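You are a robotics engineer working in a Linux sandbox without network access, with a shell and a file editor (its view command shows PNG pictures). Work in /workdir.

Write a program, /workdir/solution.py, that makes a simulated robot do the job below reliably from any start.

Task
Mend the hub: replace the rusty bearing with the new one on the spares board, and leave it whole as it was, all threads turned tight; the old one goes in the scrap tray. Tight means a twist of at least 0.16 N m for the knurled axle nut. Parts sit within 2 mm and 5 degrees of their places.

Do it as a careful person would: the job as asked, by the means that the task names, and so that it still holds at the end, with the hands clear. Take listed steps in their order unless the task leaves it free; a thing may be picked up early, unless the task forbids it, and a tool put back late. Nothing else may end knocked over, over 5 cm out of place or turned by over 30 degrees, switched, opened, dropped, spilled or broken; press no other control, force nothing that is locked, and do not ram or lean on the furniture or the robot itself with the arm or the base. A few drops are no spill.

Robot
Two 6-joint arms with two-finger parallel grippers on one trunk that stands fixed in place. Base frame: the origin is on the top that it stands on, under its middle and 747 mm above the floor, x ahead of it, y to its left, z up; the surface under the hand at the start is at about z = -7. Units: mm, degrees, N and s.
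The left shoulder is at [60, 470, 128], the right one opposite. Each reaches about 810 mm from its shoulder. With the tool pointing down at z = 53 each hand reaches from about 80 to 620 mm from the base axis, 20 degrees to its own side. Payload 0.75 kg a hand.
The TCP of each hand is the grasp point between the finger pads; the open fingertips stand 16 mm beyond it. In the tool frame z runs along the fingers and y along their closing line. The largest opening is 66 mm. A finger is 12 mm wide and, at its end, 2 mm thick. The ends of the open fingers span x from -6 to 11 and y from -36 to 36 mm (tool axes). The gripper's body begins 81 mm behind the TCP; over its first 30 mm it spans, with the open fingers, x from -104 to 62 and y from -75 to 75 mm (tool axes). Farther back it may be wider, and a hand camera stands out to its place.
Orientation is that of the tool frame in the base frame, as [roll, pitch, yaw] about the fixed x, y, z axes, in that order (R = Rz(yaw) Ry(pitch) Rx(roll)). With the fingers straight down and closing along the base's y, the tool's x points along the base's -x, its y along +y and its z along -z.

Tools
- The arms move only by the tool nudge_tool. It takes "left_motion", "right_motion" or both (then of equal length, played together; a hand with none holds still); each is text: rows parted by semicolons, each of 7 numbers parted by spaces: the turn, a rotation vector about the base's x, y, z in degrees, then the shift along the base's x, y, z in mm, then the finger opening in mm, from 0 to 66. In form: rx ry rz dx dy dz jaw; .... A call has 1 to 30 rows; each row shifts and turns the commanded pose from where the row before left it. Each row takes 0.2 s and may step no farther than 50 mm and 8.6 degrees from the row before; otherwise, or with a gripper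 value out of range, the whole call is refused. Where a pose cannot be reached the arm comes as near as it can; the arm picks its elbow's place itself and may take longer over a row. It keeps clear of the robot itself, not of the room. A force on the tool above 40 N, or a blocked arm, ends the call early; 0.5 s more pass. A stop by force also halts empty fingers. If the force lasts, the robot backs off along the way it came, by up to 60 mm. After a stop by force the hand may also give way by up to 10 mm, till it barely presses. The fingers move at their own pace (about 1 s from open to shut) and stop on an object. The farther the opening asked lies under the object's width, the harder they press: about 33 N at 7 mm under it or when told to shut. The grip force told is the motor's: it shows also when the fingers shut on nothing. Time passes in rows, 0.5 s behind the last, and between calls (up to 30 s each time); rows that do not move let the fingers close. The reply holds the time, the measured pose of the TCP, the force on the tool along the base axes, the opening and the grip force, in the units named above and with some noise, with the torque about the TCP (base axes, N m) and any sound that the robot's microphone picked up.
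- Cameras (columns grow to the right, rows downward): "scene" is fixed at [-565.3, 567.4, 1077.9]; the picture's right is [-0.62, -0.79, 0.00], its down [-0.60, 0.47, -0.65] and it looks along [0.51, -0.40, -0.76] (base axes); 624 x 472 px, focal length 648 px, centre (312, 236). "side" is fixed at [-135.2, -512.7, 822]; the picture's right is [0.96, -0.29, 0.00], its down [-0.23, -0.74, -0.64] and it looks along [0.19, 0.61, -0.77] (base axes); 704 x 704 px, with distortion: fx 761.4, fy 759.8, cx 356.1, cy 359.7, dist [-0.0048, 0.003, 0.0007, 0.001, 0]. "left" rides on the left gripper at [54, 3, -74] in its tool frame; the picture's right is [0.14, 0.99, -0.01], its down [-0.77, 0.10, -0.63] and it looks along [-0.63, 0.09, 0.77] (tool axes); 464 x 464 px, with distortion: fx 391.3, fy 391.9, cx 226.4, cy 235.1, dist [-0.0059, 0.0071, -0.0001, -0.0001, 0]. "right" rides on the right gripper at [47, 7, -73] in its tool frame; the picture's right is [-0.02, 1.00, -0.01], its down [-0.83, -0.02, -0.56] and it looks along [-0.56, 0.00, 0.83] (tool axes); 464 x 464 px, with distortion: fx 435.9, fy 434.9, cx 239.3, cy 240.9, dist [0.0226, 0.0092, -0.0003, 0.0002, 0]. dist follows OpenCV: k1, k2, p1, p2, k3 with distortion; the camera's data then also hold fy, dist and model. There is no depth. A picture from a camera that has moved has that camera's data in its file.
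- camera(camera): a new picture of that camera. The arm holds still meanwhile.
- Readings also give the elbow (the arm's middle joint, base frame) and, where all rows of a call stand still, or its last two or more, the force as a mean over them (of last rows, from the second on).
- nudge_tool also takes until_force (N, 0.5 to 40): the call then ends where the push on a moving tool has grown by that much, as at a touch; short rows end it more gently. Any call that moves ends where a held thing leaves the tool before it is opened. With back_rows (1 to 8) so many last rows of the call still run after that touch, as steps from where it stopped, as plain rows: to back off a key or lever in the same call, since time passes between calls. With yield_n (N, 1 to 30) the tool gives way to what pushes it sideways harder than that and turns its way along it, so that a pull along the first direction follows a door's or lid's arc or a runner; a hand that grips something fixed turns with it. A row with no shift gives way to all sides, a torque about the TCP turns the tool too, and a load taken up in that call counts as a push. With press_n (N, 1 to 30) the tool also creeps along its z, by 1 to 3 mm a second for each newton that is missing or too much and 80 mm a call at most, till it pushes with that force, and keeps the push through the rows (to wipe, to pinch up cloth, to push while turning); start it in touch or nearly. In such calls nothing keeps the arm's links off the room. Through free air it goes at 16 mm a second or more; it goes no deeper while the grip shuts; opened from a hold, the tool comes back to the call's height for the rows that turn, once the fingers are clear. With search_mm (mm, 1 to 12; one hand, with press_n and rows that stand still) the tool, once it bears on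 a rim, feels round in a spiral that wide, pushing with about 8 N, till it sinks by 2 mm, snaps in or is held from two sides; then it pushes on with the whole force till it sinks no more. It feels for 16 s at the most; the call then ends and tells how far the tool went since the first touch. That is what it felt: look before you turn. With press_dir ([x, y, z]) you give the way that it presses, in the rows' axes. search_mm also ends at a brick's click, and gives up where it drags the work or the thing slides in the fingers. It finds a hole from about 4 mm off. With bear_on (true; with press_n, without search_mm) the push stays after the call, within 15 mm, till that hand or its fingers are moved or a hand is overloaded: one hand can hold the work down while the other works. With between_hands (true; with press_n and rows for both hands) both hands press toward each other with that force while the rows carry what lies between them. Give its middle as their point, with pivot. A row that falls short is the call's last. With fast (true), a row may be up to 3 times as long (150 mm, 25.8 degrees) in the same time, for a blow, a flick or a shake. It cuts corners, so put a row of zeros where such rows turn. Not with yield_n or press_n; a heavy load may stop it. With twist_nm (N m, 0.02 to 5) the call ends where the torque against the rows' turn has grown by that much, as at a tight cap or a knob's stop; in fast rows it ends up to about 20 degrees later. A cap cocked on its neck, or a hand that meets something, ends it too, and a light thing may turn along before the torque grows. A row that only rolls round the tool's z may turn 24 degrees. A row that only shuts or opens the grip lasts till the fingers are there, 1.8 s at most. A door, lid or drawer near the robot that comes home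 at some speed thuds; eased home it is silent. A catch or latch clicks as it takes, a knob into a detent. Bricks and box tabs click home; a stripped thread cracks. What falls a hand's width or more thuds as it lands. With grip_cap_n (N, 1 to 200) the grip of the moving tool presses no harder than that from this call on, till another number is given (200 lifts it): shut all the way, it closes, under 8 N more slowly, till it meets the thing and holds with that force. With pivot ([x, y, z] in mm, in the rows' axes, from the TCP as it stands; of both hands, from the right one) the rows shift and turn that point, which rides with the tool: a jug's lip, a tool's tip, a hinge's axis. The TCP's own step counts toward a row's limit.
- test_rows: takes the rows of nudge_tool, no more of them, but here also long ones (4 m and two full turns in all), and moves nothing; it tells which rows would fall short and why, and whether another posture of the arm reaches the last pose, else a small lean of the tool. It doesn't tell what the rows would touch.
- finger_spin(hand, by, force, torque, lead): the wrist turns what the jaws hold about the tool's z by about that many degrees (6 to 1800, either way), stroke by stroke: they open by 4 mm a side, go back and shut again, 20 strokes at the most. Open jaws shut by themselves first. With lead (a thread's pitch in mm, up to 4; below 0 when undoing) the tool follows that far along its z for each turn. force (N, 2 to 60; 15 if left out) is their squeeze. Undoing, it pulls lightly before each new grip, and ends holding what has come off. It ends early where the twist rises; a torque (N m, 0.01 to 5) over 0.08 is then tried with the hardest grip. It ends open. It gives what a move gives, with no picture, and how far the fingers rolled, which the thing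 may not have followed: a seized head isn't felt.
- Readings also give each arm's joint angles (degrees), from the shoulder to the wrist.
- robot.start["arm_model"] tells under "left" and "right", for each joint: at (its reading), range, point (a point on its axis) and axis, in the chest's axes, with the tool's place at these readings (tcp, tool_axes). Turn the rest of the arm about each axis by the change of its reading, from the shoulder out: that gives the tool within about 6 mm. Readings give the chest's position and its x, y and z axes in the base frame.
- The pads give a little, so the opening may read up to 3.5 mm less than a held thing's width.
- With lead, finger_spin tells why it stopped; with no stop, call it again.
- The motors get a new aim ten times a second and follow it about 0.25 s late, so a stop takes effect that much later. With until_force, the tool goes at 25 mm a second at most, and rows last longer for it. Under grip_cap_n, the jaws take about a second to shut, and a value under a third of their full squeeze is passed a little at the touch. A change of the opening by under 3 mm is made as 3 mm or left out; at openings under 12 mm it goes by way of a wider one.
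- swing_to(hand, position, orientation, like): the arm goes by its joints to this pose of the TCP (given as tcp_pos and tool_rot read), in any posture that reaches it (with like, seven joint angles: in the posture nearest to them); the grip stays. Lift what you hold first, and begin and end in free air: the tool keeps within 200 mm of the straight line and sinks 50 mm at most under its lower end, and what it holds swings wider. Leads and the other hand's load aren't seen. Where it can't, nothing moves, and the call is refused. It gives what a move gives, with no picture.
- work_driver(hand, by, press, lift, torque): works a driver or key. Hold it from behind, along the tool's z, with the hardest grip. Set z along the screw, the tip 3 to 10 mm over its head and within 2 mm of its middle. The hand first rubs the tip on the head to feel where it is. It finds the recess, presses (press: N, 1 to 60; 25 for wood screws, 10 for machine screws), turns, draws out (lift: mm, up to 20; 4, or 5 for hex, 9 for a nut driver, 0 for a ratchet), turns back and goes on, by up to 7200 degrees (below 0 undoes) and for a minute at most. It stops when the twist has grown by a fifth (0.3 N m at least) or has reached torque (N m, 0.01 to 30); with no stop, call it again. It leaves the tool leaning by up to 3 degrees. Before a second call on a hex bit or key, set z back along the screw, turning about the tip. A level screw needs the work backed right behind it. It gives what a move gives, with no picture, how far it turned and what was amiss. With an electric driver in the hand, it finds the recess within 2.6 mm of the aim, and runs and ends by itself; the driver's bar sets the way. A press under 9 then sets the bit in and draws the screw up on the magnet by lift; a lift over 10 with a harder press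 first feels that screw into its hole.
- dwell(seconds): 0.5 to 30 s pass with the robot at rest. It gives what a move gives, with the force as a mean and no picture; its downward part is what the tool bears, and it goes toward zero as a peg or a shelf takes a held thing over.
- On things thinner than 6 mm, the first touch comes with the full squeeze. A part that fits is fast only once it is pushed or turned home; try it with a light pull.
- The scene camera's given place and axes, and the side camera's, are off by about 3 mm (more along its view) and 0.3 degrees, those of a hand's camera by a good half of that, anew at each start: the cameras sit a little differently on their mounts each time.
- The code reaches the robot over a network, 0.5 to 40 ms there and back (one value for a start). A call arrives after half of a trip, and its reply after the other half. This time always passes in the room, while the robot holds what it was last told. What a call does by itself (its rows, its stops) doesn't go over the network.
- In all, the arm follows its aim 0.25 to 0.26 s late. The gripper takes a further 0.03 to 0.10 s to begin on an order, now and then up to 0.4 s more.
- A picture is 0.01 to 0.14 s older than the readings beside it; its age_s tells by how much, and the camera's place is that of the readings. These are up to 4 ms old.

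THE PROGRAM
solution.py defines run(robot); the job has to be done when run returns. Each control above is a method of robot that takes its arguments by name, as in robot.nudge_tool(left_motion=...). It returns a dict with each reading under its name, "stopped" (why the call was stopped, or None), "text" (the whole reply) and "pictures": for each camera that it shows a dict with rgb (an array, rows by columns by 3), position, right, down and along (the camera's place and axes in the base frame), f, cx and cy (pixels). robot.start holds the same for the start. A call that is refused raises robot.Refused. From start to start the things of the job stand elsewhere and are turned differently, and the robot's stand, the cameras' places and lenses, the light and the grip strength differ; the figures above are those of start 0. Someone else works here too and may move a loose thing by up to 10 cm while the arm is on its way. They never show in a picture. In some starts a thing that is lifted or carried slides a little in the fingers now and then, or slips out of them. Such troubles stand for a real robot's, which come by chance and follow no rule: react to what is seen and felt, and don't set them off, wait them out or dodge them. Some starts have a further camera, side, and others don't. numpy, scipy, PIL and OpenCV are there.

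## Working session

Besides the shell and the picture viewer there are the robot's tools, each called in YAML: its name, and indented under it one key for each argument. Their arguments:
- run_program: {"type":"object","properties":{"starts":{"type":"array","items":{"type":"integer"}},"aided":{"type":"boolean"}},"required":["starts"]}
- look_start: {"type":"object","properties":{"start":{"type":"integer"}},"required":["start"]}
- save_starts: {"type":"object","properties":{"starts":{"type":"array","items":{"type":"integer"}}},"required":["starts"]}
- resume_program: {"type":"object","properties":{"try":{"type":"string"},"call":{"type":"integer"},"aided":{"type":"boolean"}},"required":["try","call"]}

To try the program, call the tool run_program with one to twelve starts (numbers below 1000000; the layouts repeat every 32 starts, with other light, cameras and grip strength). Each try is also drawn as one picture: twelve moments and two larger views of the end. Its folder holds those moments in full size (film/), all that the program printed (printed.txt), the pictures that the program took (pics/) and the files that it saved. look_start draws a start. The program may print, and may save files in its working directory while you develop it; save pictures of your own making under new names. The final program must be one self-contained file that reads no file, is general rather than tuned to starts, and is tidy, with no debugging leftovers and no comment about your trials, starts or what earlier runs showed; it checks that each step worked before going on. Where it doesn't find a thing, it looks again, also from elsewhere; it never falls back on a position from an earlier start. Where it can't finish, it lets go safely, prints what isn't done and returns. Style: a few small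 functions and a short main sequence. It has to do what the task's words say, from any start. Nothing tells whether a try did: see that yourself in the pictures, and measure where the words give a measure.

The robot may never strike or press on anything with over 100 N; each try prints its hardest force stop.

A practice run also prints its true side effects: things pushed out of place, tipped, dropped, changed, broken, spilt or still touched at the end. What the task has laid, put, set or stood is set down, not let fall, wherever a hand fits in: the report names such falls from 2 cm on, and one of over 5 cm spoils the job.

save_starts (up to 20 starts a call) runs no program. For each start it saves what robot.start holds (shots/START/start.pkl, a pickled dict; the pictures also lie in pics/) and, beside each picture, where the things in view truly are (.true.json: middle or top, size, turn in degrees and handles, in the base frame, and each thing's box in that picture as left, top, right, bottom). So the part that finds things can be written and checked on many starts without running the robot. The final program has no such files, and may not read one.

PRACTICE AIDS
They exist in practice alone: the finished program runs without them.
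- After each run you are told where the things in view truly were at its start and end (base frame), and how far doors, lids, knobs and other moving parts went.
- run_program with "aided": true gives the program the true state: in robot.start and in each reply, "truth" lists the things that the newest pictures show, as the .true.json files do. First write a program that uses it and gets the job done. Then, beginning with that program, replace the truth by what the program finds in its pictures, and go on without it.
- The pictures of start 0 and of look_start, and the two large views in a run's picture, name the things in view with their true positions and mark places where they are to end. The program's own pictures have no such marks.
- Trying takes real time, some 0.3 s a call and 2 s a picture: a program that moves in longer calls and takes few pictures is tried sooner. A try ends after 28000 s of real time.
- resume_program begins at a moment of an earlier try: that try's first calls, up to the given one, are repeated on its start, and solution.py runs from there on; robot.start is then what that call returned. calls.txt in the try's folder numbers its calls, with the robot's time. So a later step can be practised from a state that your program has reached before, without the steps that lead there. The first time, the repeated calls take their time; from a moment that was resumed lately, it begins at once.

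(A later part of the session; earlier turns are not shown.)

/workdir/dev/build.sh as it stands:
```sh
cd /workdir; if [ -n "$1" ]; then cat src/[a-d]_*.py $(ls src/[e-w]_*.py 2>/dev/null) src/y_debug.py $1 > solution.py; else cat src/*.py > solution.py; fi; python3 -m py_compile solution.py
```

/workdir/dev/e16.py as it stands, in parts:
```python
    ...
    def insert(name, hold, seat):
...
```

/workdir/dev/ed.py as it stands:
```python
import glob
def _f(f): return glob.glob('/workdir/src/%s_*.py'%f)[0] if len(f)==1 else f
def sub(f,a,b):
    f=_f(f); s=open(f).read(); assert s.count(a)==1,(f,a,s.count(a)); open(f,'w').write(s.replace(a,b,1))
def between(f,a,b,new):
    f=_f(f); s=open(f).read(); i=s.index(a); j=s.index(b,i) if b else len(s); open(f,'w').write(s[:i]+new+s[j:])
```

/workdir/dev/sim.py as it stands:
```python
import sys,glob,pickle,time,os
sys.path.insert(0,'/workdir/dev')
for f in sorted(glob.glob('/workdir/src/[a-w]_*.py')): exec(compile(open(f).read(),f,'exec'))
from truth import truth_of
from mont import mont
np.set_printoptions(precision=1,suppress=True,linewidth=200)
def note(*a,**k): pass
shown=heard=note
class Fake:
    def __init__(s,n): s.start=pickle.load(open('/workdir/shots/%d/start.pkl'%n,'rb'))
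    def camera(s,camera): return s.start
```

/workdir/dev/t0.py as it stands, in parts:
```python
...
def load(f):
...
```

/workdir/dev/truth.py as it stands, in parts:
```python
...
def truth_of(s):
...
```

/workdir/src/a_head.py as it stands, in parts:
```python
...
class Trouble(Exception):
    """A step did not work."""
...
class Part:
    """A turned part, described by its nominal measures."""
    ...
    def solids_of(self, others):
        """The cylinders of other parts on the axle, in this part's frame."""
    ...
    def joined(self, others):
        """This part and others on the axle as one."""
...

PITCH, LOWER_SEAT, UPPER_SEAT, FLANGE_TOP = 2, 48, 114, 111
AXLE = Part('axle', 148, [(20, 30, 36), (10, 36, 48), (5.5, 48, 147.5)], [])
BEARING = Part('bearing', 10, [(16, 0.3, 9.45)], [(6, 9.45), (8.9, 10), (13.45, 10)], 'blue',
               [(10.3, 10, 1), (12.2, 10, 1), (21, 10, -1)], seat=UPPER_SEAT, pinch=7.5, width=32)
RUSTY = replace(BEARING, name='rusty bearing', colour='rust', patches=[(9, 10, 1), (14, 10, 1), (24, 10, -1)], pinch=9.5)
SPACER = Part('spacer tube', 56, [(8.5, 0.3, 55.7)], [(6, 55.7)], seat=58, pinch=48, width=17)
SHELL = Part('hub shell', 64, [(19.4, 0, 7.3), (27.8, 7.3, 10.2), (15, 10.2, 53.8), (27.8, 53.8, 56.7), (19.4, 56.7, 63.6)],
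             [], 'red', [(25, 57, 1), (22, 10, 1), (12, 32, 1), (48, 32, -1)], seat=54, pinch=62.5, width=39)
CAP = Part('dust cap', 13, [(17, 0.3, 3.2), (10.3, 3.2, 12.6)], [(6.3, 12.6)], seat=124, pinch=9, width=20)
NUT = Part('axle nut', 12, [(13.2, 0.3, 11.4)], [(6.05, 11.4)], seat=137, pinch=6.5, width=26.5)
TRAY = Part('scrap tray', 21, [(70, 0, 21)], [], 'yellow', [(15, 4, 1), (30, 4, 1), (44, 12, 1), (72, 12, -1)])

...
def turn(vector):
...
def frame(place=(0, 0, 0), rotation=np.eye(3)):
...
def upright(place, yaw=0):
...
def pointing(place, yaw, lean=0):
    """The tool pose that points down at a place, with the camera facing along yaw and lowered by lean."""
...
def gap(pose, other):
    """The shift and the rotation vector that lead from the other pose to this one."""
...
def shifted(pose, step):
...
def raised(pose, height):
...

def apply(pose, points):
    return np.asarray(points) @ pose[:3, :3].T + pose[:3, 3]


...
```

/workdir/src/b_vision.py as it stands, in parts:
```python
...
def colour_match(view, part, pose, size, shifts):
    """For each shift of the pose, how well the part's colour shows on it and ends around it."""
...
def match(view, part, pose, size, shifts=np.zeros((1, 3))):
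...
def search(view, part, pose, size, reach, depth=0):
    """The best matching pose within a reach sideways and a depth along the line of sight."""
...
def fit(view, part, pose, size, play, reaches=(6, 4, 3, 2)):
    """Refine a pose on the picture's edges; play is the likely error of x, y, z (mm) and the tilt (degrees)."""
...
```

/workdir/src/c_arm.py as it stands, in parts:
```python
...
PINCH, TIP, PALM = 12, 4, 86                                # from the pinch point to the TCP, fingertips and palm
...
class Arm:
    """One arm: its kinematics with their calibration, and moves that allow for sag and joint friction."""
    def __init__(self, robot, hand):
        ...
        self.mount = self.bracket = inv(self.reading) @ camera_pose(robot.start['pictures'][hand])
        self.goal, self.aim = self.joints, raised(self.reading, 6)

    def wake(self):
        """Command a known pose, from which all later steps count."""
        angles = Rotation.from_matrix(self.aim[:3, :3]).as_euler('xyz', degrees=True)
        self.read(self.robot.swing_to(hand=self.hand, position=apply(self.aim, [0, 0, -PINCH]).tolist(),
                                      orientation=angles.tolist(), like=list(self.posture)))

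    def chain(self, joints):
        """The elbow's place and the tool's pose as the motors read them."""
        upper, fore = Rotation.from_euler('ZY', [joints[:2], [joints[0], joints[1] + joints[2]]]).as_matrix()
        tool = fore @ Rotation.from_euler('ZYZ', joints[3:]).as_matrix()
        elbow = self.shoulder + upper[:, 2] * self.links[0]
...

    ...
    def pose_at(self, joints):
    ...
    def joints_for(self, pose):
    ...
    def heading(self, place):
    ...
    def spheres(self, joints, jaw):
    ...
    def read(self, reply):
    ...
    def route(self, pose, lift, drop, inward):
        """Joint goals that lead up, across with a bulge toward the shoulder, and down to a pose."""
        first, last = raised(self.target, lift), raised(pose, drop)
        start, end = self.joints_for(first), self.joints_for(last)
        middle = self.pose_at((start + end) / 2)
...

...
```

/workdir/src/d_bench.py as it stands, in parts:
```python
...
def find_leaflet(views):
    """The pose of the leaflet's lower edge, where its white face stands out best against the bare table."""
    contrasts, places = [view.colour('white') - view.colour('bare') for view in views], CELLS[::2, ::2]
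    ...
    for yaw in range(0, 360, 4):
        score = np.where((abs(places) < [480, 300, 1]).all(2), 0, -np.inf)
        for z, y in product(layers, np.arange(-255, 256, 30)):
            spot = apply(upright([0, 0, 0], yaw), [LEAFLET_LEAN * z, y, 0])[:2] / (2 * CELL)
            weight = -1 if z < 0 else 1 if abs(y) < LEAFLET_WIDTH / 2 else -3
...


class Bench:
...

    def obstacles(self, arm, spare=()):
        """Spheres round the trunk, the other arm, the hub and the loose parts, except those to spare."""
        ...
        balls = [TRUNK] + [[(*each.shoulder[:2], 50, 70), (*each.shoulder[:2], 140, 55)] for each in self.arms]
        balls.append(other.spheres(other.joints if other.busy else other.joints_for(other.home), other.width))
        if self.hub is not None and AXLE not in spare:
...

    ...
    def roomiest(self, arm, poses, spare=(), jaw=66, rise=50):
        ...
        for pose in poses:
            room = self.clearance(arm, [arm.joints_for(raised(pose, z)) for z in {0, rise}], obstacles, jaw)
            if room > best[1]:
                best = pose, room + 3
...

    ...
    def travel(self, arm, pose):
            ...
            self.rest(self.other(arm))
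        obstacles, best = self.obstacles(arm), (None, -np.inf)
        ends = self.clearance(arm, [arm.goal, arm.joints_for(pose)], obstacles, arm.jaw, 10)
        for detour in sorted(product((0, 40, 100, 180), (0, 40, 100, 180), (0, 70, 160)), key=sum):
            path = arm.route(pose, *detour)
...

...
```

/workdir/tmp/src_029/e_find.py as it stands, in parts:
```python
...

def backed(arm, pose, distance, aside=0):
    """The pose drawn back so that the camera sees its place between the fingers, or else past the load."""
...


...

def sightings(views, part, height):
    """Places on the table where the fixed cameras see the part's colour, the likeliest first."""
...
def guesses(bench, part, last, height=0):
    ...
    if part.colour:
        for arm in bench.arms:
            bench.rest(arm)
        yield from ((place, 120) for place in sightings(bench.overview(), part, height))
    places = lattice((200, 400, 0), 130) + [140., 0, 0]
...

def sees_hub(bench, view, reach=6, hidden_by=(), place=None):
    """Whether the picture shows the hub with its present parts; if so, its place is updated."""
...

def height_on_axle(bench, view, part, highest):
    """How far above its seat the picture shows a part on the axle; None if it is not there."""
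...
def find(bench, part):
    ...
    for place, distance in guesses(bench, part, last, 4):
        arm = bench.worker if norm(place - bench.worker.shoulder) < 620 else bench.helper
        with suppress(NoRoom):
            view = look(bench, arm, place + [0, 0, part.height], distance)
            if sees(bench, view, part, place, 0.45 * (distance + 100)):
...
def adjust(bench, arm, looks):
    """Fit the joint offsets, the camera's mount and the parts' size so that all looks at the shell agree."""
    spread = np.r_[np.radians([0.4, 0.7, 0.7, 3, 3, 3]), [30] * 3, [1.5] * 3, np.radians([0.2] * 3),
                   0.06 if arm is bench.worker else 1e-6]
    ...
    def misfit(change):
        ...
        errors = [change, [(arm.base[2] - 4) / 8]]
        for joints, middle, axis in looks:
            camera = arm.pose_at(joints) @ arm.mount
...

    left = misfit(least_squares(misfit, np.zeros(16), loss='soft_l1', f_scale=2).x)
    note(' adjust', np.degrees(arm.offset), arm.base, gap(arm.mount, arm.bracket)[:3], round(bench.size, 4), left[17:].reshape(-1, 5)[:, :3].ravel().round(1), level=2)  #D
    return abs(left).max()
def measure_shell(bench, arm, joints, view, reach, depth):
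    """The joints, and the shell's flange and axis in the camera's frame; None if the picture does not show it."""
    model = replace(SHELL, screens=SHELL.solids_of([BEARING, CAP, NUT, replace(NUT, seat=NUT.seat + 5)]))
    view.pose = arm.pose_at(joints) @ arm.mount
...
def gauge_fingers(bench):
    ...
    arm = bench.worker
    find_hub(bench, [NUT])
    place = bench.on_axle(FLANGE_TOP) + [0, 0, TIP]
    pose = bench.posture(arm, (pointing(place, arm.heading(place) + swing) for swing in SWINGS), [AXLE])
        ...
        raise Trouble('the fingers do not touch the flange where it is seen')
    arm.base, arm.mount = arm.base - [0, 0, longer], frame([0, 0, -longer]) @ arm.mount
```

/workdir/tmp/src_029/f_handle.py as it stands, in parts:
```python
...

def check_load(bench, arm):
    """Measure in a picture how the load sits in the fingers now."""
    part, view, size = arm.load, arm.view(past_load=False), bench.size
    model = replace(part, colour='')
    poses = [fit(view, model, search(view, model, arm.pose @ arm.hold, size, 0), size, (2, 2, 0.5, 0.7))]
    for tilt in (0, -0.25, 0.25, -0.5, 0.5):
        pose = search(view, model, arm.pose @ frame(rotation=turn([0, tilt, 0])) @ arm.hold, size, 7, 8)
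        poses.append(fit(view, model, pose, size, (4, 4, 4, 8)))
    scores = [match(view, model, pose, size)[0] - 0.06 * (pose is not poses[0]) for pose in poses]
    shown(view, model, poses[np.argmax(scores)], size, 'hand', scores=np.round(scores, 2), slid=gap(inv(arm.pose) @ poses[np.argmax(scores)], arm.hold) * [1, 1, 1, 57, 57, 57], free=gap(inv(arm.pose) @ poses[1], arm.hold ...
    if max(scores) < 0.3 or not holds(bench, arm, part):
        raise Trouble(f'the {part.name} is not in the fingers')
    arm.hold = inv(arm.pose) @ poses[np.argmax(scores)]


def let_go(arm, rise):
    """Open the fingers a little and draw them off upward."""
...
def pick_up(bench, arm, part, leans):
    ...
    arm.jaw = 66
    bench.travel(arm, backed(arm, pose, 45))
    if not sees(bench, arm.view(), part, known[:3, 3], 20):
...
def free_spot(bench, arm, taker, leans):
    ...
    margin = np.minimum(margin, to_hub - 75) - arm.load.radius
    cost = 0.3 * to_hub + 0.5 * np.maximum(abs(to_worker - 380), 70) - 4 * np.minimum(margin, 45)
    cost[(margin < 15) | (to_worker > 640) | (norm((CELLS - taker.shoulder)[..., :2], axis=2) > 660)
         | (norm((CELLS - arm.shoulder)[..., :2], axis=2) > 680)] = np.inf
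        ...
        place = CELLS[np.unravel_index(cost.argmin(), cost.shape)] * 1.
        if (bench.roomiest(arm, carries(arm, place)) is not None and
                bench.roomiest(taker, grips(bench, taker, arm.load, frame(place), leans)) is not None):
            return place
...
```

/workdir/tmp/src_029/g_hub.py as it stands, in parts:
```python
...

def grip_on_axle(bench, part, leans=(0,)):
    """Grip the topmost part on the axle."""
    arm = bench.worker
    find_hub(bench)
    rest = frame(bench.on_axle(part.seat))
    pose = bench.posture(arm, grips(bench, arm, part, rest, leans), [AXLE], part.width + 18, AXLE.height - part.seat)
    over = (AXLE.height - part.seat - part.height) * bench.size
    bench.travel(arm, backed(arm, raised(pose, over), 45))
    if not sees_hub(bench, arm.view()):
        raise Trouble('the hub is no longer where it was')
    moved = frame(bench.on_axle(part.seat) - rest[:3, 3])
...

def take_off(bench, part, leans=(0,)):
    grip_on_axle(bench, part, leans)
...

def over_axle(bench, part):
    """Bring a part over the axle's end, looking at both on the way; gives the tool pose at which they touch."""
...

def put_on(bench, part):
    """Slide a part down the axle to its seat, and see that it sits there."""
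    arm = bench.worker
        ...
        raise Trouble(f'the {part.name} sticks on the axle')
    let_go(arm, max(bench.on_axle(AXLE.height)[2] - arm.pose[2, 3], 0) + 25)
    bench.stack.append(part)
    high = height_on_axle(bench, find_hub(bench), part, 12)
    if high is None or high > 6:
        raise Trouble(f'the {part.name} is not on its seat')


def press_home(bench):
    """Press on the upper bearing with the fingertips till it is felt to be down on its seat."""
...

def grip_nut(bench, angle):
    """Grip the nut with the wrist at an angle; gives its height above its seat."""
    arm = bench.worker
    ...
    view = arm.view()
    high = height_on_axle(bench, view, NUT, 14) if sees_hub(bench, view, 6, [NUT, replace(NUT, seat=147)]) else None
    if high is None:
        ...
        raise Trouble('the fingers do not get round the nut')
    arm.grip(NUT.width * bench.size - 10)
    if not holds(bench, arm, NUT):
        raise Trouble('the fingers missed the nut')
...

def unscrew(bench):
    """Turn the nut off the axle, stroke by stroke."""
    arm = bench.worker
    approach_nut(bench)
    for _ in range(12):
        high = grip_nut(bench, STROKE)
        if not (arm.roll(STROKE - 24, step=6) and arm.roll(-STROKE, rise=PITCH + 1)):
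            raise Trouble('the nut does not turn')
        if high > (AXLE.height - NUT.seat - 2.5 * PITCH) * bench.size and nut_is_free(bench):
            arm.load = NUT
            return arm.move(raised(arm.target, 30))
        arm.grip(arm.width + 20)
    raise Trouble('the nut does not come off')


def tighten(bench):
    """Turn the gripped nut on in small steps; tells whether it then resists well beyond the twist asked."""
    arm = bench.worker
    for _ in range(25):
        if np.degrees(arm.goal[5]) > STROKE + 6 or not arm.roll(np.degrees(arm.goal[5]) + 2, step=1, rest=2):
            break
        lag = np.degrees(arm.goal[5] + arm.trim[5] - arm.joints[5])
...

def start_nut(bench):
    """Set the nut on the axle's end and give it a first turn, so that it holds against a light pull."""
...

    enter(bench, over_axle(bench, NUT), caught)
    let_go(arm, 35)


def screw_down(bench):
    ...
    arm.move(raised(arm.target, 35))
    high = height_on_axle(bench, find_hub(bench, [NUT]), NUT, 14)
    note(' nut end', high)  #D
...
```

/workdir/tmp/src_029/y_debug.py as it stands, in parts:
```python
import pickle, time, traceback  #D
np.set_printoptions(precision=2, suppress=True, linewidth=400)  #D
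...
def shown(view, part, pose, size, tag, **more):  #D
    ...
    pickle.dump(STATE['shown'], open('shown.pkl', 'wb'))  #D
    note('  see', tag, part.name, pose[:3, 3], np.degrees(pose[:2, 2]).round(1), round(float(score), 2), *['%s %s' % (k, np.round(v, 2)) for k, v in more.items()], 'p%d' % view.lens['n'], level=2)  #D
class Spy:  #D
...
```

View /workdir/tmp/m.png

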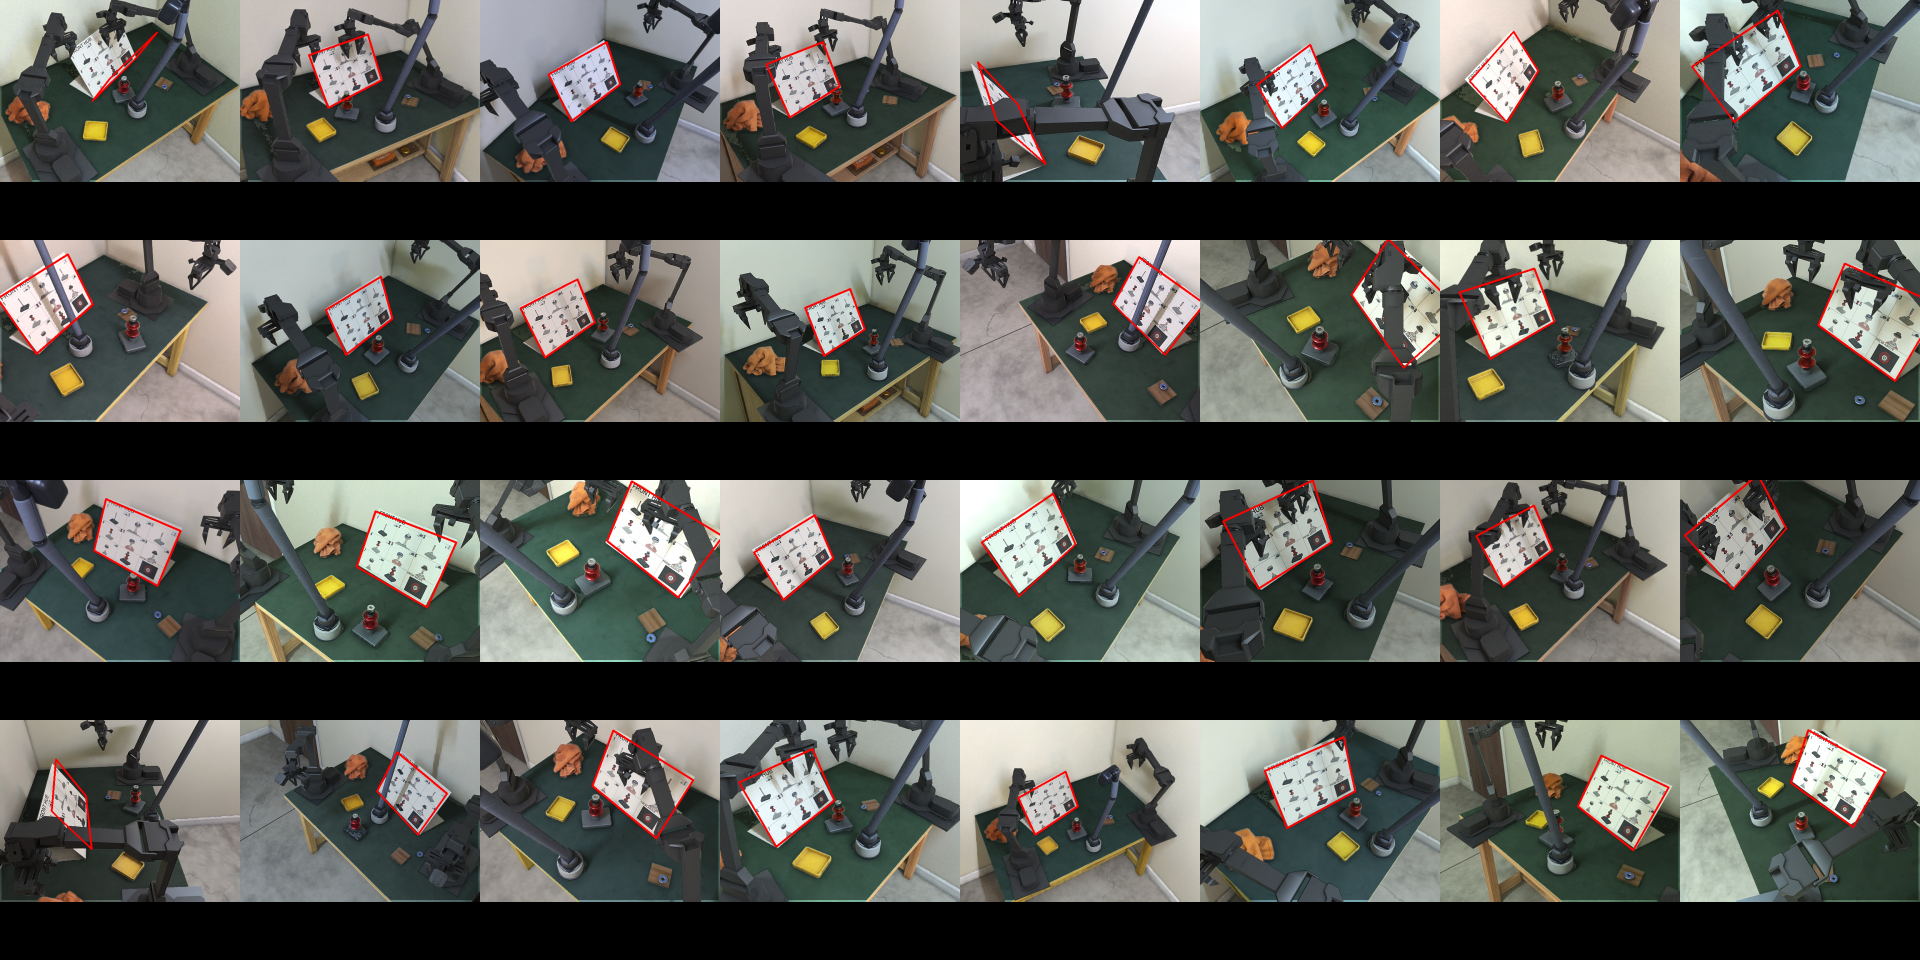

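```bash
cd /workdir && cat > tmp/p3.py <<'E'
import sys; sys.path.insert(0,'/workdir/dev')
from ed import *
sub('d',"""        score = np.where((abs(places) < [480, 300, 1]).all(2), 0, -np.inf)
""","""        turned = upright([0, 0, 0], yaw)
        score = np.where((abs(places) < [480, 300, 1]).all(2) & (places @ turned[:3, 0] > 0), 0, -np.inf)
""")
sub('d',"apply(upright([0, 0, 0], yaw), [LEAFLET_LEAN","apply(turned, [LEAFLET_LEAN")
sub('d',"where its white face stands out best against the bare table.","where a white face toward the robot stands out against the table.")
# ---- find
between('e',"def backed","def sightings",'''def backed(arm, pose, distance, side=1):
    """The pose drawn back so that the camera sees its place between the fingers, or else beside the load."""
    eye = arm.mount[:3, 3]
    if arm.load:
        return pose @ frame(np.multiply([0.29, 0.32 * side, -1], distance - eye[2]) - eye)
    return pose @ frame(distance * eye / norm(eye))


def look(bench, arm, place, distance, swing=0):
    """A picture of a place from the arm's camera."""
    poses = (backed(arm, pointing(place, arm.heading(place) + swing + more, lean), distance, side)
             for lean in (0, 15, -15, 30, 45) for more in SWINGS for side in ((1, -1) if arm.load else (0,)))
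    pose = bench.posture(arm, poses, (), 66, 0)
    arm.jaw = arm.jaw if arm.load else 66
    bench.travel(arm, pose)
    return arm.view()


''')
between('e',"def sees_hub","def height_on_axle",'''def spot_hub(bench, view, place, reach, play=(3, 3, 0.5, 0.4)):
    """Where near a place the picture shows the foot of the hub with its present parts; None if it does not."""
    base = next((part for part in bench.stack if part.colour == 'red'), AXLE)
    model = base.joined([part for part in [AXLE, *bench.stack] if part not in (base, NUT)])
    model = replace(model, screens=base.solids_of([NUT_TRAVEL] * (NUT in bench.stack)))
    pose = search(view, model, raised(frame(place), base.seat * bench.size), bench.size, reach)
    pose = fit(view, model, pose, bench.size, play)
    shown(view, model, pose, bench.size, 'hub')  #D
    if match(view, model, pose, bench.size)[0] < 0.33:
        return None
    return apply(pose, [0, 0, model.height * bench.size]) - [0, 0, AXLE.height * bench.size]


def sees_hub(bench, view, reach=6, place=None):
    """Whether the picture shows the hub; if so, its place is updated."""
    place = spot_hub(bench, view, bench.hub if place is None else place, reach)
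    if place is not None:
        bench.hub = place * [1, 1, 0]
    return place is not None


def find_hub(bench):
    """Look at the hub from close by, after searching for it if it has been moved; gives the picture."""
    for place, distance in guesses(bench, SHELL, bench.hub, SHELL.seat):
        with suppress(NoRoom):
            if distance == 70 or sees_hub(bench, look(bench, bench.worker, place + [0, 0, 110], distance), 110, place):
                before = bench.hub
                view = look(bench, bench.worker, bench.on_axle(AXLE.height), 50)
                if sees_hub(bench, view, 30) and norm(bench.hub - before) < 15:
                    return view
    raise Trouble('the hub is not to be seen')


''')
sub('a',"TRAY = Part(","NUT_TRAVEL = replace(NUT, solids=[(13.2, 0, 21)])\nTRAY = Part(")
between('e',"    spread = np.r_[np.radians([0.4, 0.7","        for joints, middle, axis in looks",'''    spread = np.r_[np.radians([0.4, 0.7, 0.7, 3, 3, 3]), [30] * 3, np.radians([0.5, 0.5, 0.01]),
                   [1.5] * 3, np.radians([0.2] * 3), 0.06 if arm is bench.worker else 1e-6]
    size = 1 if arm is bench.worker else bench.size

    def misfit(change):
        values = change * spread
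        arm.offset, arm.base, arm.mount = values[:6], shifted(frame(), values[6:12]), shifted(arm.bracket, values[12:18])
        bench.size = size + values[18]
        errors = [change, [(arm.base[2, 3] - 4) / 8]]
''')
sub('e',"np.zeros(16), loss","np.zeros(19), loss")
sub('e',"np.degrees(arm.offset), arm.base, gap","np.degrees(arm.offset), gap(arm.base, frame()) * [1, 1, 1, 57, 57, 57], gap")
sub('e',"left[17:]","left[20:]")
sub('e',"[BEARING, CAP, NUT, replace(NUT, seat=NUT.seat + 5)]","[BEARING, CAP, NUT_TRAVEL]")
sub('e',"    find_hub(bench, [NUT])\n","    find_hub(bench)\n")
sub('e',"arm.base - [0, 0, longer],","raised(arm.base, -longer),")
# ---- handle
between('f',"def check_load","def let_go",'''def check_load(bench, arm):
    """Measure in a picture how the load sits in the fingers now."""
    part, view, size, held = arm.load, arm.view(past_load=False), bench.size, arm.pose @ arm.hold
    model = replace(part, colour='', screens=part.solids_of([AXLE] * (part in bench.stack)))
    poses = [fit(view, model, search(view, model, held, size, 0), size, (2, 2, 1, 0.7))]
    for tilt in (0, -0.2, 0.2):
        pose = search(view, model, arm.pose @ frame(rotation=turn([0, tilt, 0])) @ arm.hold, size, 7, 8)
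        poses.append(fit(view, model, pose, size, (4, 4, 4, 4 if tilt else 1)))
    scores = [match(view, model, pose, size)[0] - doubt for pose, doubt in zip(poses, (0, 0.08, 0.18, 0.18))]
    shown(view, model, poses[np.argmax(scores)], size, 'hand', scores=np.round(scores, 2), slid=gap(inv(arm.pose) @ poses[np.argmax(scores)], arm.hold) * [1, 1, 1, 57, 57, 57], free=gap(inv(arm.pose) @ poses[1], arm.hold) * [1, 1, 1, 57, 57, 57], held_=held, tool_=arm.pose)  #D
    if max(scores) < 0.25 or not holds(bench, arm, part):
        raise Trouble(f'the {part.name} is not in the fingers')
    arm.hold = inv(arm.pose) @ poses[np.argmax(scores)]


''')
sub('f',"""    cost = 0.3 * to_hub + 0.5 * np.maximum(abs(to_worker - 380), 70) - 4 * np.minimum(margin, 45)
""","""    cost = (0.3 * to_hub + 0.5 * np.maximum(abs(to_worker - 380), 70) - 4 * np.minimum(margin, 45)
            - np.minimum(norm(CELLS, axis=2), 170))
""")
sub('f',"""        if (bench.roomiest(arm, carries(arm, place)) is not None and
""","""        if (bench.roomiest(arm, list(carries(arm, place))[:5]) is not None and
""")
sub('y',"for k, v in more.items()]","for k, v in more.items() if k[-1] != '_']")
# ---- hub
between('g',"def take_off","def over_axle",'''def hold_shell(bench):
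    """Let the helper take hold of the shell's barrel from the side."""
    arm = bench.helper
    find_hub(bench)
    place = bench.on_axle(BARREL)
    poses = (pointing(place, arm.heading(place) + swing, lean) for swing in SWINGS[:7] for lean in (70, 64))
    pose = bench.posture(arm, poses, [AXLE], 66, 0)
    arm.jaw = 66
    bench.travel(arm, pose @ frame([0, 0, -95]))
    arm.move(pose @ frame([0, 0, -50]))
    seen = spot_hub(bench, arm.view(), bench.hub, 15, (5, 5, 5, 1))
    if seen is None:
        raise Trouble('the hub is no longer where it was')
    note(' helper sees', seen - bench.hub, np.degrees(arm.joints))  #D
    arm.busy = True
    arm.move(frame(seen - bench.hub) @ pose, 4)
    arm.grip(15)
    note(' helper holds', arm.width, gap(arm.pose, frame(seen - bench.hub) @ pose)[:3], truth('stand'))  #D
    if abs(arm.width - 29 * bench.size) > 4:
        raise Trouble('the fingers missed the hub shell')


def release_shell(arm):
    arm.pull = 0
    arm.grip(66)
    arm.move(arm.target @ frame([0, 0, -95]))
    arm.busy = False


def pull_out(bench):
    """Pull the gripped bearing ever harder, while the helper bears down on the shell, till it comes free."""
    arm, helper = bench.worker, bench.helper
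    apart = arm.pose[2, 3] - helper.pose[2, 3]
    for force in range(3, 37, 3):
        arm.pull, helper.pull = force, -force
        helper.move(helper.target)
        arm.move(raised(arm.target, 0.8))
        note('  pull', force, gap(arm.pose, arm.target)[:3], gap(helper.pose, helper.target)[:3], round(arm.pose[2, 3] - helper.pose[2, 3] - apart, 1), arm.reply[arm.hand + '_force'], arm.reply[helper.hand + '_force'], arm.width, level=2)  #D
        if arm.pose[2, 3] - helper.pose[2, 3] > apart + 7:
            arm.pull = 0
            return arm.relax()
    raise Trouble(f'the {arm.load.name} sticks in the shell')


def take_off(bench, part):
    """Take the topmost part off the axle."""
    if part is NUT:
        unscrew(bench)
    else:
        if part.seat == UPPER_SEAT:
            hold_shell(bench)
        grip_on_axle(bench, part, (30, 25, 38) if part.seat == LOWER_SEAT else (0,))
        if bench.helper.busy:
            pull_out(bench)
        lift_clear(bench, bench.worker)
    bench.stack.remove(part)
    if bench.helper.busy:
        release_shell(bench.helper)


''')
sub('g',"def grip_on_axle(bench, part, leans=(0,)):","def grip_on_axle(bench, part, leans):")
sub('a',"PITCH, LOWER_SEAT, UPPER_SEAT, FLANGE_TOP = 2, 48, 114, 111","PITCH, LOWER_SEAT, BARREL, FLANGE_TOP, UPPER_SEAT = 2, 48, 80, 111, 114")
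sub('g',"if sees_hub(bench, view, 6, [NUT, replace(NUT, seat=147)]) else None","if sees_hub(bench, view) else None")
sub('g',"def grip_nut(bench, angle):\n    \"\"\"Grip the nut with","def grip_nut(bench, angle):\n    \"\"\"Grip the nut lightly with")
sub('g',"    arm.grip(NUT.width * bench.size - 10)\n","    arm.grip(NUT.width * bench.size - 4.5)\n")
sub('g',"    find_hub(bench, [NUT])\n    place","    find_hub(bench)\n    place")
sub('g',"find_hub(bench, [NUT]), NUT","find_hub(bench), NUT")
between('g',"def unscrew","def tighten",'''def unscrew(bench):
    """Turn the nut off the axle, stroke by stroke."""
    arm = bench.worker
    approach_nut(bench)
    for _ in range(12):
        high = grip_nut(bench, STROKE)
        if high < PITCH:
            arm.grip(arm.jaw - 6)
            arm.roll(STROKE - 40, step=6)
            arm.grip(arm.jaw + 6)
        if not arm.roll(-STROKE, rise=PITCH):
            raise Trouble('the nut does not turn')
        if high > (AXLE.height - NUT.seat) * bench.size - 2 * PITCH and nut_is_free(bench):
            arm.load = NUT
            arm.grip(arm.jaw - 6)
            return arm.move(raised(arm.target, 30))
        arm.grip(arm.width + 20)
    raise Trouble('the nut does not come off')


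''')
sub('g',"""    arm = bench.worker
    for _ in range(25):""","""    arm = bench.worker
    arm.grip(arm.jaw - 6)
    for _ in range(25):""")
sub('g',"""    enter(bench, over_axle(bench, NUT), caught)
    let_go(arm, 35)
""","""    enter(bench, over_axle(bench, NUT), caught)
    bench.stack.append(NUT)
    let_go(arm, 35)
""")
sub('g',"""def put_on(bench, part):
    \"\"\"Slide a part down the axle to its seat, and see that it sits there.\"\"\"""","""def slide_on(bench, part):
    \"\"\"Slide a part down the axle to its seat.\"\"\"""")
between('g',"    let_go(arm, max(bench.on_axle(AXLE.height)[2]","def press_home",'''    bench.stack.append(part)
    let_go(arm, max(bench.on_axle(AXLE.height)[2] - arm.pose[2, 3], 0) + 25)


''')
open('/workdir/src/z_main.py','w').write('''# ---------------------------------------------------------------- the job

def survey(bench):
    """See from afar where the things are, and choose the arm that works on the hub."""
    views = []
    for _ in range(2):
        views += bench.overview()
        bench.leaflet = find_leaflet(2 * views + [arm.view() for arm in bench.arms])
        for arm in bench.arms:
            bench.rest(arm)
    for part in (TRAY, BEARING):
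        bench.loose.update({part: frame(place) for place in sightings(views, part, 4)[:1]})
    for place in sightings(views, SHELL, SHELL.seat):
        bench.hub, bench.worker, bench.helper = place, bench.nearest(place), bench.other(bench.nearest(place))
        with suppress(Trouble):
            return calibrate(bench, bench.worker)
    raise Trouble('the hub is not to be seen')


def is_sound(bench, seat):
    """Whether the bearing that lies bare in a seat has a clean blue seal rather than rust."""
    view, pose = find_hub(bench), frame(bench.on_axle(seat))
    blue, rust = (colour_match(view, part, pose, bench.size, np.zeros((1, 3)))[0] for part in (BEARING, RUSTY))
    note(' colours', blue, rust)  #D
    if abs(blue - rust) < 0.15:
        raise Trouble('it is not to be seen which bearing is rusty')
    return blue > rust


def remove(bench, part):
    """Take a part off the axle and put it aside, or in the tray if it is rusty."""
    if part in bench.stack:
        take_off(bench, part)
    (scrap if part.colour == 'rust' else park)(bench, part)


def mount(bench, part):
    """Put a part on the axle, and see that it is on its seat."""
    if part not in bench.stack:
        (start_nut if part is NUT else slide_on)(bench, part)
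    if part is NUT:
        screw_down(bench)
    elif part.seat + part.height == CAP.seat:
        press_home(bench)
    high = height_on_axle(bench, find_hub(bench), part, 14)
    note(' mounted', part.name, high, truth(part.name[-4:], 'stand'))  #D
    if high is None or high > 2:
        raise Trouble(f'the {part.name} is not on its seat')


def recover(bench):
    """After trouble, bring the arms into free air and find out where a lost load has gone."""
    lost = []
    for arm in (bench.worker, bench.helper):
        arm.pull = 0
        arm.relax()
        below = bench.hub is not None and norm((arm.pose[:3, 3] - bench.hub)[:2]) < 25
        below = below * max(AXLE.height * bench.size - (arm.pose @ (arm.hold if arm.load else frame()))[2, 3], 0)
        if arm.load and (below > 3 or not holds(bench, arm, arm.load)):
            lost.append(arm.load)
            bench.loose[arm.load], arm.load = frame(arm.pose[:3, 3] * [1, 1, 0]), None
        if arm.busy:
            release_shell(arm)
        elif arm.pose[2, 3] < 200:
            arm.grip(arm.jaw if arm.load else arm.width + 14)
            arm.move(raised(arm.target, below + 40))
        arm.wake()
    for part in lost:
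        bench.stack = [each for each in bench.stack if each is not part]
        if height_on_axle(bench, find_hub(bench), part, 14) is not None:
            bench.stack.append(part)
            del bench.loose[part]


def persist(bench, step, *details):
    """Do a step; after trouble, recover and try it again."""
    for tries_left in (3, 2, 1, 0):
        note('STEP', step.__name__, *[getattr(d, 'name', '') for d in details], truth('stand', *[d.name[-5:] for d in details if hasattr(d, 'name')]))  #D
        try:
            return step(bench, *details)
        except Trouble:
            note('TROUBLE', traceback.format_exc().split('Trouble: ')[-1].split('NoRoom: ')[-1].strip(), '|', ' '.join('%s:%d' % (f.name, f.lineno) for f in traceback.extract_tb(sys.exc_info()[2])[1:]))  #D
            if not tries_left:
                raise
        with suppress(Trouble):
            recover(bench)


def mend(bench):
    persist(bench, survey)
    note('size', bench.size, [np.array(t['size']) / [120, 90, 148] for t in TRUTH['now'] if t['name'] == 'axle stand'])  #D
    persist(bench, calibrate, bench.helper)
    persist(bench, gauge_fingers)
    for part in (NUT, CAP):
        persist(bench, remove, part)
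    if persist(bench, is_sound, UPPER_SEAT):
        rusty, above = replace(RUSTY, seat=LOWER_SEAT, pinch=6), [SPACER, SHELL.joined([BEARING])]
        bench.stack = [rusty, *above]
    else:
        rusty, above = RUSTY, []
        bench.stack = [SPACER, SHELL, rusty]
    for part in [*reversed(above), rusty]:
        persist(bench, remove, part)
    spare = replace(BEARING, name='new bearing', seat=rusty.seat)
    bench.loose = {spare if part is BEARING else part: pose for part, pose in bench.loose.items()}
    for part in [spare, *above, CAP, NUT]:
        persist(bench, mount, part)


def run(robot):
    robot = Spy(robot)  #D
    bench = Bench(robot)
    try:
        for arm in bench.arms:
            arm.wake()
        mend(bench)
        print('The hub is mended and the rusty bearing is in the scrap tray.')
    except Trouble as trouble:
        print(f'The hub is not mended: {trouble}.')
        with suppress(Trouble):
            recover(bench)
    except Exception: note(traceback.format_exc()[-1200:]); print('CRASH')  #D
    for arm in bench.arms:
        with suppress(Trouble):
            if arm.load:
                set_down(bench, arm, free_spot(bench, arm, arm, (0,)))
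            bench.rest(arm)
    bench.overview(); note('END', truth('stand', 'bear', 'shell', 'cap', 'nut', 'spacer'))  #D
''')
sub('g',"def start_nut(bench):","def start_nut(bench, nut):")
sub('g',"""    enter(bench, over_axle(bench, NUT), caught)
    bench.stack.append(NUT)""","""    enter(bench, over_axle(bench, nut), caught)
    bench.stack.append(nut)""")
sub('y',"import pickle, time, traceback","import pickle, sys, time, traceback")
between('c',"    def wake(self)","    def chain",'''    def wake(self):
        """Command the pose at which the arm stands, so that later steps count from a known one."""
        self.goal, self.trim, self.lead = self.joints, np.zeros(6), np.zeros(6)
        self.aim = self.aim_for(self.goal)
        angles = Rotation.from_matrix(self.aim[:3, :3]).as_euler('xyz', degrees=True)
        with suppress(self.robot.Refused):
            self.read(self.robot.swing_to(hand=self.hand, position=apply(self.aim, [0, 0, -PINCH]).tolist(),
                                          orientation=angles.tolist(), like=list(self.posture)))

''')
sub('c',"        self.goal, self.aim = self.joints, raised(self.reading, 6)\n","        self.wake()\n")
sub('z',"        for arm in bench.arms:\n            arm.wake()\n        mend","        mend")
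E
python3 tmp/p3.py; bash dev/build.sh; sed -i 's/    def camera(s,camera): return s.start/    def camera(s,camera): return s.start\n    Refused=KeyError\n    def swing_to(s,**k): return s.start/' dev/sim.py; cat > dev/t13.py <<'E'
exec(open('/workdir/dev/sim.py').read())
def play(self,path,rest=0,**k):
    path=list(path)
    if path: self.goal=self.joints=path[-1]
    return True
Arm.play=play
LOG=[]
def note(*a,**k):
    if 'travel' in a[0]: LOG.append((a[5],a[7]))
for n in range(32):
    r=Fake(n); b=Bench(r); v=b.overview(); T=truth_of(n); b.leaflet=find_leaflet(2*v+[a.view() for a in b.arms])
    b.hub=np.r_[T['axle stand']['centre'][:2],0]; b.size=T['axle stand']['size'][2]/148
    w=b.worker=b.nearest(b.hub); h=b.helper=b.other(w); LOG.clear(); out=[]
    try:
        for a in b.arms: b.rest(a)
        for p in (NUT,CAP):
            w.load=p; w.hold=inv(pointing([0,0,p.pinch],0)); s=free_spot(b,w,w,(0,)); b.loose[p]=frame(s); w.load=None; out.append(s[:2].astype(int))
        look(b,w,b.on_axle(148),50)
        place=b.on_axle(BARREL)
        pose=b.posture(h,(pointing(place,h.heading(place)+sw,l) for sw in SWINGS[:7] for l in (70,64)),[AXLE],66,0)
        out+=[np.degrees(h.joints_for(pose))[3:].round().astype(int),round(b.clearance(h,[h.joints_for(pose)],b.obstacles(h,[AXLE]),66))]
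        b.travel(h,pose@frame([0,0,-95])); out.append(round(b.clearance(h,h.line(pose,10),b.obstacles(h,[AXLE]),66))); h.move(pose); h.busy=True; h.width=30
        look(b,w,b.on_axle(148),50)
        rest=frame(b.on_axle(114)); pose=b.posture(w,grips(b,w,RUSTY,rest,(0,)),[AXLE],50,34)
        out+=[np.degrees(w.joints_for(pose))[5].round(),round(b.clearance(w,[w.joints_for(raised(pose,z)) for z in (0,30,60)],b.obstacles(w,[AXLE]),50))]
        b.travel(w,backed(w,raised(pose,24),45))
    except Trouble as e: out.append(str(e))
    print(n,b.hub[:2].astype(int),*out,*['%d/%d'%l for l in LOG if l[0]<15])
E
python3 dev/t13.py
```

```text
0 [124 -10] [ 168 -136] [  88 -144] [  0 -39   0] 31 the left arm finds no clear way -8/42
1 [188  82] [ 80 160] [332 204] [  0 -31   0] 34 34 -15.0 13
2 [ 181 -166] [284 -80] [168 -28] [  0 -21   0] 27 26 -75.0 15
3 [148 -17] [   4 -168] [ -76 -152] [  0 -37   0] 41 41 15.0 16
4 [ 128 -162] [172 -36] [244 -80] [  0 -21   0] 34 23 -60.0 18
5 [147  40] [220 152] [-36 168] [  0 -35   0] 38 38 -15.0 15
6 [178 -79] [  72 -160] [ 344 -124] [  0 -30   0] 43 43 15.0 17
7 [118   0] [196 108] [160 180] [  0 -40   0] 27 27 -30.0 15 1/42
8 [159 177] [168  44] [  8 168] [  0 -19   0] 41 41 -15.0 17
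9 [167  61] [208 188] [276 232] [  0 -32   0] 41 41 -15.0 18
10 [208 -99] [  72 -160] [  -8 -168] [  0 -27   0] 41 41 -0.0 16
11 [ 178 -152] [ 304 -196] [  40 -164] [  0 -23   0] 30 30 15.0 12
12 [ 205 -134] [172  -4] [260  -8] [  0 -24   0] 29 28 0.0 14
13 [132  46] [240 124] [ 24 168] [  0 -35   0] 27 27 60.0 17 -21/-21
14 [121 -66] [256 -68] [   0 -168] [ 49 -40 -30] 34 34 45.0 16
15 [158  18] [140 156] [320 112] [  0 -37   0] 41 41 -15.0 18
16 [ 156 -104] [  36 -164] [ 208 -232] [  0 -28   0] 30 30 15.0 17
17 [  69 -148] [ 200 -172] [ 264 -120] [-73  78 107] 33 33 -75.0 15 6/7
18 [142 -26] [ 204 -144] [  88 -152] [  0 -36   0] 39 39 -60.0 17 -4/-4
19 [ 150 -143] [268 -80] [ -12 -168] [  0 -24   0] 36 29 15.0 17
20 [166 -60] [ 224 -180] [  52 -140] [  0 -34   0] 33 33 15.0 16
21 [200 -38] [ 156 -164] [ 244 -168] [  0 -35   0] 31 31 -75.0 15
22 [139 -29] [  52 -160] [ -28 -168] [  0 -37   0] 35 35 -60.0 16 11/42
23 [180  53] [248 168] [320 204] [  0 -33   0] 38 38 -15.0 16
24 [  68 -141] [ 196 -104] [168 -28] [-73  77 108] 33 32 -75.0 16 9/10
25 [171 -46] [ 240 -160] [ 160 -184] [  0 -35   0] 35 35 15.0 16
26 [236  90] [108 132] [300 260] [  0 -27   0] 43 43 0.0 18 11/11
27 [191   0] [228 128] [-24 168] [  0 -39   0] 32 32 -15.0 13
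28 [144  60] [276  80] [224 172] [  0 -33   0] 28 28 -15.0 15
29 [171 -84] [  60 -160] [ 188 -220] [  0 -31   0] 34 34 15.0 15
30 [104 110] [236  92] [-20 172] [-54 -35  37] 28 28 30.0 19 -1/42
31 [ 169 -123] [300 -96] [  36 -164] [  0 -26   0] 34 34 15.0 15
```

```bash
cd /workdir && cat > tmp/p4.py <<'E'
import sys; sys.path.insert(0,'/workdir/dev')
from ed import *
sub('a',"def apply(pose",'''def withdrawn(pose, distance):
    return pose @ frame([0, 0, -distance])


def apply(pose''')
sub('d',"            room = self.clearance(arm, [arm.joints_for(raised(pose, z)) for z in {0, rise}], obstacles, jaw)\n",
"            path = map(arm.joints_for, (pose, raised(pose, rise), withdrawn(pose, rise)))\n            room = self.clearance(arm, path, obstacles, jaw)\n")
sub('f',"bench.travel(arm, backed(arm, pose, 45))","bench.travel(arm, withdrawn(pose, 50))")
between('g',"    pose = bench.posture(arm, grips(bench, arm, part, rest, leans), [AXLE]","    if not sees_hub(bench, arm.view()):",'''    over = (AXLE.height - part.seat - part.height) * bench.size
    pose = bench.posture(arm, grips(bench, arm, part, rest, leans), [AXLE], part.width + 18, over + 50)
    bench.travel(arm, withdrawn(pose, over + 50))
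''')
sub('g',"pose @ frame([0, 0, -95]))\n    arm.move(pose @ frame([0, 0, -50]))","withdrawn(pose, 60))")
sub('g',"arm.target @ frame([0, 0, -95])","withdrawn(arm.target, 60)")
sub('d',"product((0, 40, 100, 180), (0, 40, 100, 180), (0, 70, 160))","product((0, 40, 100, 200), (0, 40, 100, 200), (0, 40, 90, 160))")
sub('dev/t13.py',"pose@frame([0,0,-95])","withdrawn(pose,60)")
sub('dev/t13.py',"[AXLE],50,34)","[AXLE],50,74)")
sub('dev/t13.py',"backed(w,raised(pose,24),45))","withdrawn(pose,74)); h.move(withdrawn(h.target,60)); h.busy=False; w.busy=True; b.rest(h)")
E
python3 tmp/p4.py; python3 dev/t13.py | grep '/\|arm'
```

```text
0 [124 -10] [ 168 -136] [  88 -144] [  0 -39   0] 31 31 30.0 14 -1/34 -1/34
7 [118   0] [196 108] [160 180] [  0 -40   0] 27 27 -30.0 15 2/34 2/34
10 [208 -99] [  72 -160] [  -8 -168] [  0 -27   0] 41 41 -0.0 16 9/34
13 [132  46] [240 124] [ 24 168] [  0 -35   0] 27 27 60.0 17 -21/-21
18 [142 -26] [ 204 -144] [  88 -152] [  0 -36   0] 39 39 -60.0 17 -4/-4
26 [236  90] [108 132] [300 260] [  0 -27   0] 43 43 0.0 18 11/11
30 [104 110] [236  92] [-20 172] [-54 -35  37] 28 28 30.0 19 9/34 9/34
31 [ 169 -123] [300 -96] [  36 -164] [  0 -26   0] 34 34 15.0 15 the left arm finds no clear way -13/34
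```

```bash
cd /workdir && cat > tmp/p5.py <<'E'
import sys; sys.path.insert(0,'/workdir/dev')
from ed import *
sub('d',"def obstacles(self, arm, spare=()):","def obstacles(self, arm, spare=(), at_once=False):")
sub('d',"        balls.append(other.spheres(other.joints if other.busy else other.joints_for(other.home), other.width))",
"        joints = other.joints if other.busy or at_once else other.joints_for(other.home)\n        balls.append(other.spheres(joints, other.width))")
sub('d',"obstacles, best = self.obstacles(arm), (None, -np.inf)","obstacles, best = self.obstacles(arm, at_once=True), (None, -np.inf)")
E
python3 tmp/p5.py; cat >> dev/sim.py <<'E'
def why(b,arm,path,obs,jaw):
    r=[b.clearance(arm,[j],obs,jaw,10) for j in path]; k=int(np.argmin(r)); j=path[k]; balls=arm.spheres(j,jaw)
    apart=norm(balls[:,None,:3]-obs[:,:3],axis=2)-balls[:,3:]-obs[:,3]; i,o=np.unravel_index(apart.argmin(),apart.shape)
    print('    why',arm.hand,'%d/%d'%(k,len(path)),round(r[k]),np.degrees(j).round(),arm.pose_at(j)[:3,3].round(),'ball',i,obs[o].round(),round(apart.min()),'wrist',round(norm(balls[7,:2]-arm.shoulder[:2])-110))
E
python3 - <<'E'
s=open('/workdir/dev/t13.py').read()
s=s.replace("LOG.append((a[5],a[7]))","\n        LOG.append((a[5],a[7])); L=sys._getframe(1).f_locals\n        if a[5]<5: why(L['self'],L['arm'],[L['arm'].goal]+L['best'][0],L['obstacles'],L['arm'].jaw)").replace("range(32)","eval(sys.argv[1])")
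open('/workdir/dev/t13.py','w').write(s)
E
python3 dev/t13.py '0,7,13,18,31'
```

```text
    why left 16/29 -1 [-54. -13. 119.   0.  32.  -0.] [272. 180. 187.] ball 2 [ 60. 470. 140.  55.] 158 wrist 109
    why left 11/28 -1 [-54. -13. 119.   0.  32.  -0.] [272. 180. 187.] ball 9 [176.  56. 326.  30.] 104 wrist 109
0 [124 -10] [ 168 -136] [  88 -144] [  0 -39   0] 31 31 30.0 14 -1/34 -1/34
    why right 16/29 2 [ 63. -11. 119.   0.  22.   0.] [ 237. -124.  205.] ball 16 [118.   0. 138.  20.] 133 wrist 116
    why right 11/28 2 [ 63. -11. 119.   0.  22.   0.] [ 237. -124.  205.] ball 12 [169. -67. 325.  30.] 52 wrist 116
7 [118   0] [196 108] [160 180] [  0 -40   0] 27 27 -30.0 15 2/34 2/34
    why right 0/22 -21 [ 62.  51.   7.   0. 123.  62.] [287. -35. 269.] ball 16 [132.  46. 144.  20.] 182 wrist 384
13 [132  46] [240 124] [ 24 168] [  0 -35   0] 27 27 60.0 17 -21/-21
    why left 0/22 -4 [-62.  48.  13.   0. 120. -62.] [286.  41. 272.] ball 9 [ 291. -149.  385.   30.] 78 wrist 379
18 [142 -26] [ 204 -144] [  88 -152] [  0 -36   0] 39 39 -60.0 17 -4/-4
    why left 12/39 -13 [-77.  10.  91.  -0.  12.  -0.] [182. -58. 295.] ball 15 [214. -52. 322.  30.] -13 wrist 236
31 [ 169 -123] [300 -96] [  36 -164] [  0 -26   0] 34 34 15.0 15 the left arm finds no clear way -13/34
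```

```bash
cd /workdir && cat > tmp/p6.py <<'E'
import sys; sys.path.insert(0,'/workdir/dev')
from ed import *
sub('c',"        first, last = raised(self.target, lift), raised(pose, drop)\n","""        first, last = (raised(end if height < 110 else pointing(end[:3, 3], self.heading(end[:3, 3])), height)
                       for end, height in ((self.target, lift), (pose, drop)))
""")
sub('d',"product((0, 40, 100, 200), (0, 40, 100, 200), (0, 40, 90, 160))","product(HOPS, HOPS, (0, 70, 160))")
sub('d',"TRUNK =","HOPS = (0, 40, 100, 120, 200)\nTRUNK =")
E
python3 tmp/p6.py; python3 dev/t13.py 'range(32)' | grep '/\|arm'; bash dev/build.sh
```

```text
    why left 12/27 -7 [-54. -10. 121.   0.  29.  -0.] [276. 175. 171.] ball 12 [176.  56. 326.  30.] 102 wrist 116
0 [124 -10] [ 168 -136] [  88 -144] [  0 -39   0] 31 31 30.0 14 the left arm finds no clear way -7/34
    why right 10/26 1 [ 59. -10. 125.   0.  18.   0.] [ 249. -150.  160.] ball 12 [169. -67. 325.  30.] 71 wrist 108
7 [118   0] [196 108] [160 180] [  0 -40   0] 27 27 -30.0 15 1/34
    why left 13/35 0 [-37.  -6.  92.  -0.  67.  -0.] [350. 254. 269.] ball 0 [ 60. 470. 140.  55.] 194 wrist 156
    why left 21/35 0 [-37.  -6.  92.  -0.  67.  -0.] [350. 254. 269.] ball 0 [ 60. 470. 140.  55.] 194 wrist 156
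10 [208 -99] [  72 -160] [  -8 -168] [  0 -27   0] 41 41 -0.0 16 0/34 0/34
    why right 0/22 -21 [ 62.  51.   7.   0. 123.  62.] [287. -35. 269.] ball 16 [132.  46. 144.  20.] 182 wrist 384
13 [132  46] [240 124] [ 24 168] [  0 -35   0] 27 27 60.0 17 -21/-21
    why left 0/22 -4 [-62.  48.  13.   0. 120. -62.] [286.  41. 272.] ball 9 [ 291. -149.  385.   30.] 78 wrist 379
18 [142 -26] [ 204 -144] [  88 -152] [  0 -36   0] 39 39 -60.0 17 -4/-4
22 [139 -29] [  52 -160] [ -28 -168] [  0 -37   0] 35 35 -60.0 16 11/34
26 [236  90] [108 132] [300 260] [  0 -27   0] 43 43 0.0 18 11/11
30 [104 110] [236  92] [-20 172] [-54 -35  37] 28 28 30.0 19 9/34 9/34
    why left 17/38 -23 [-46.  -4.  97.   0.  52.  -0.] [338. 182. 248.] ball 1 [ 60. 470. 140.  55.] 193 wrist 169
31 [ 169 -123] [300 -96] [  36 -164] [  0 -26   0] 34 the left arm finds no clear way -23/34
```

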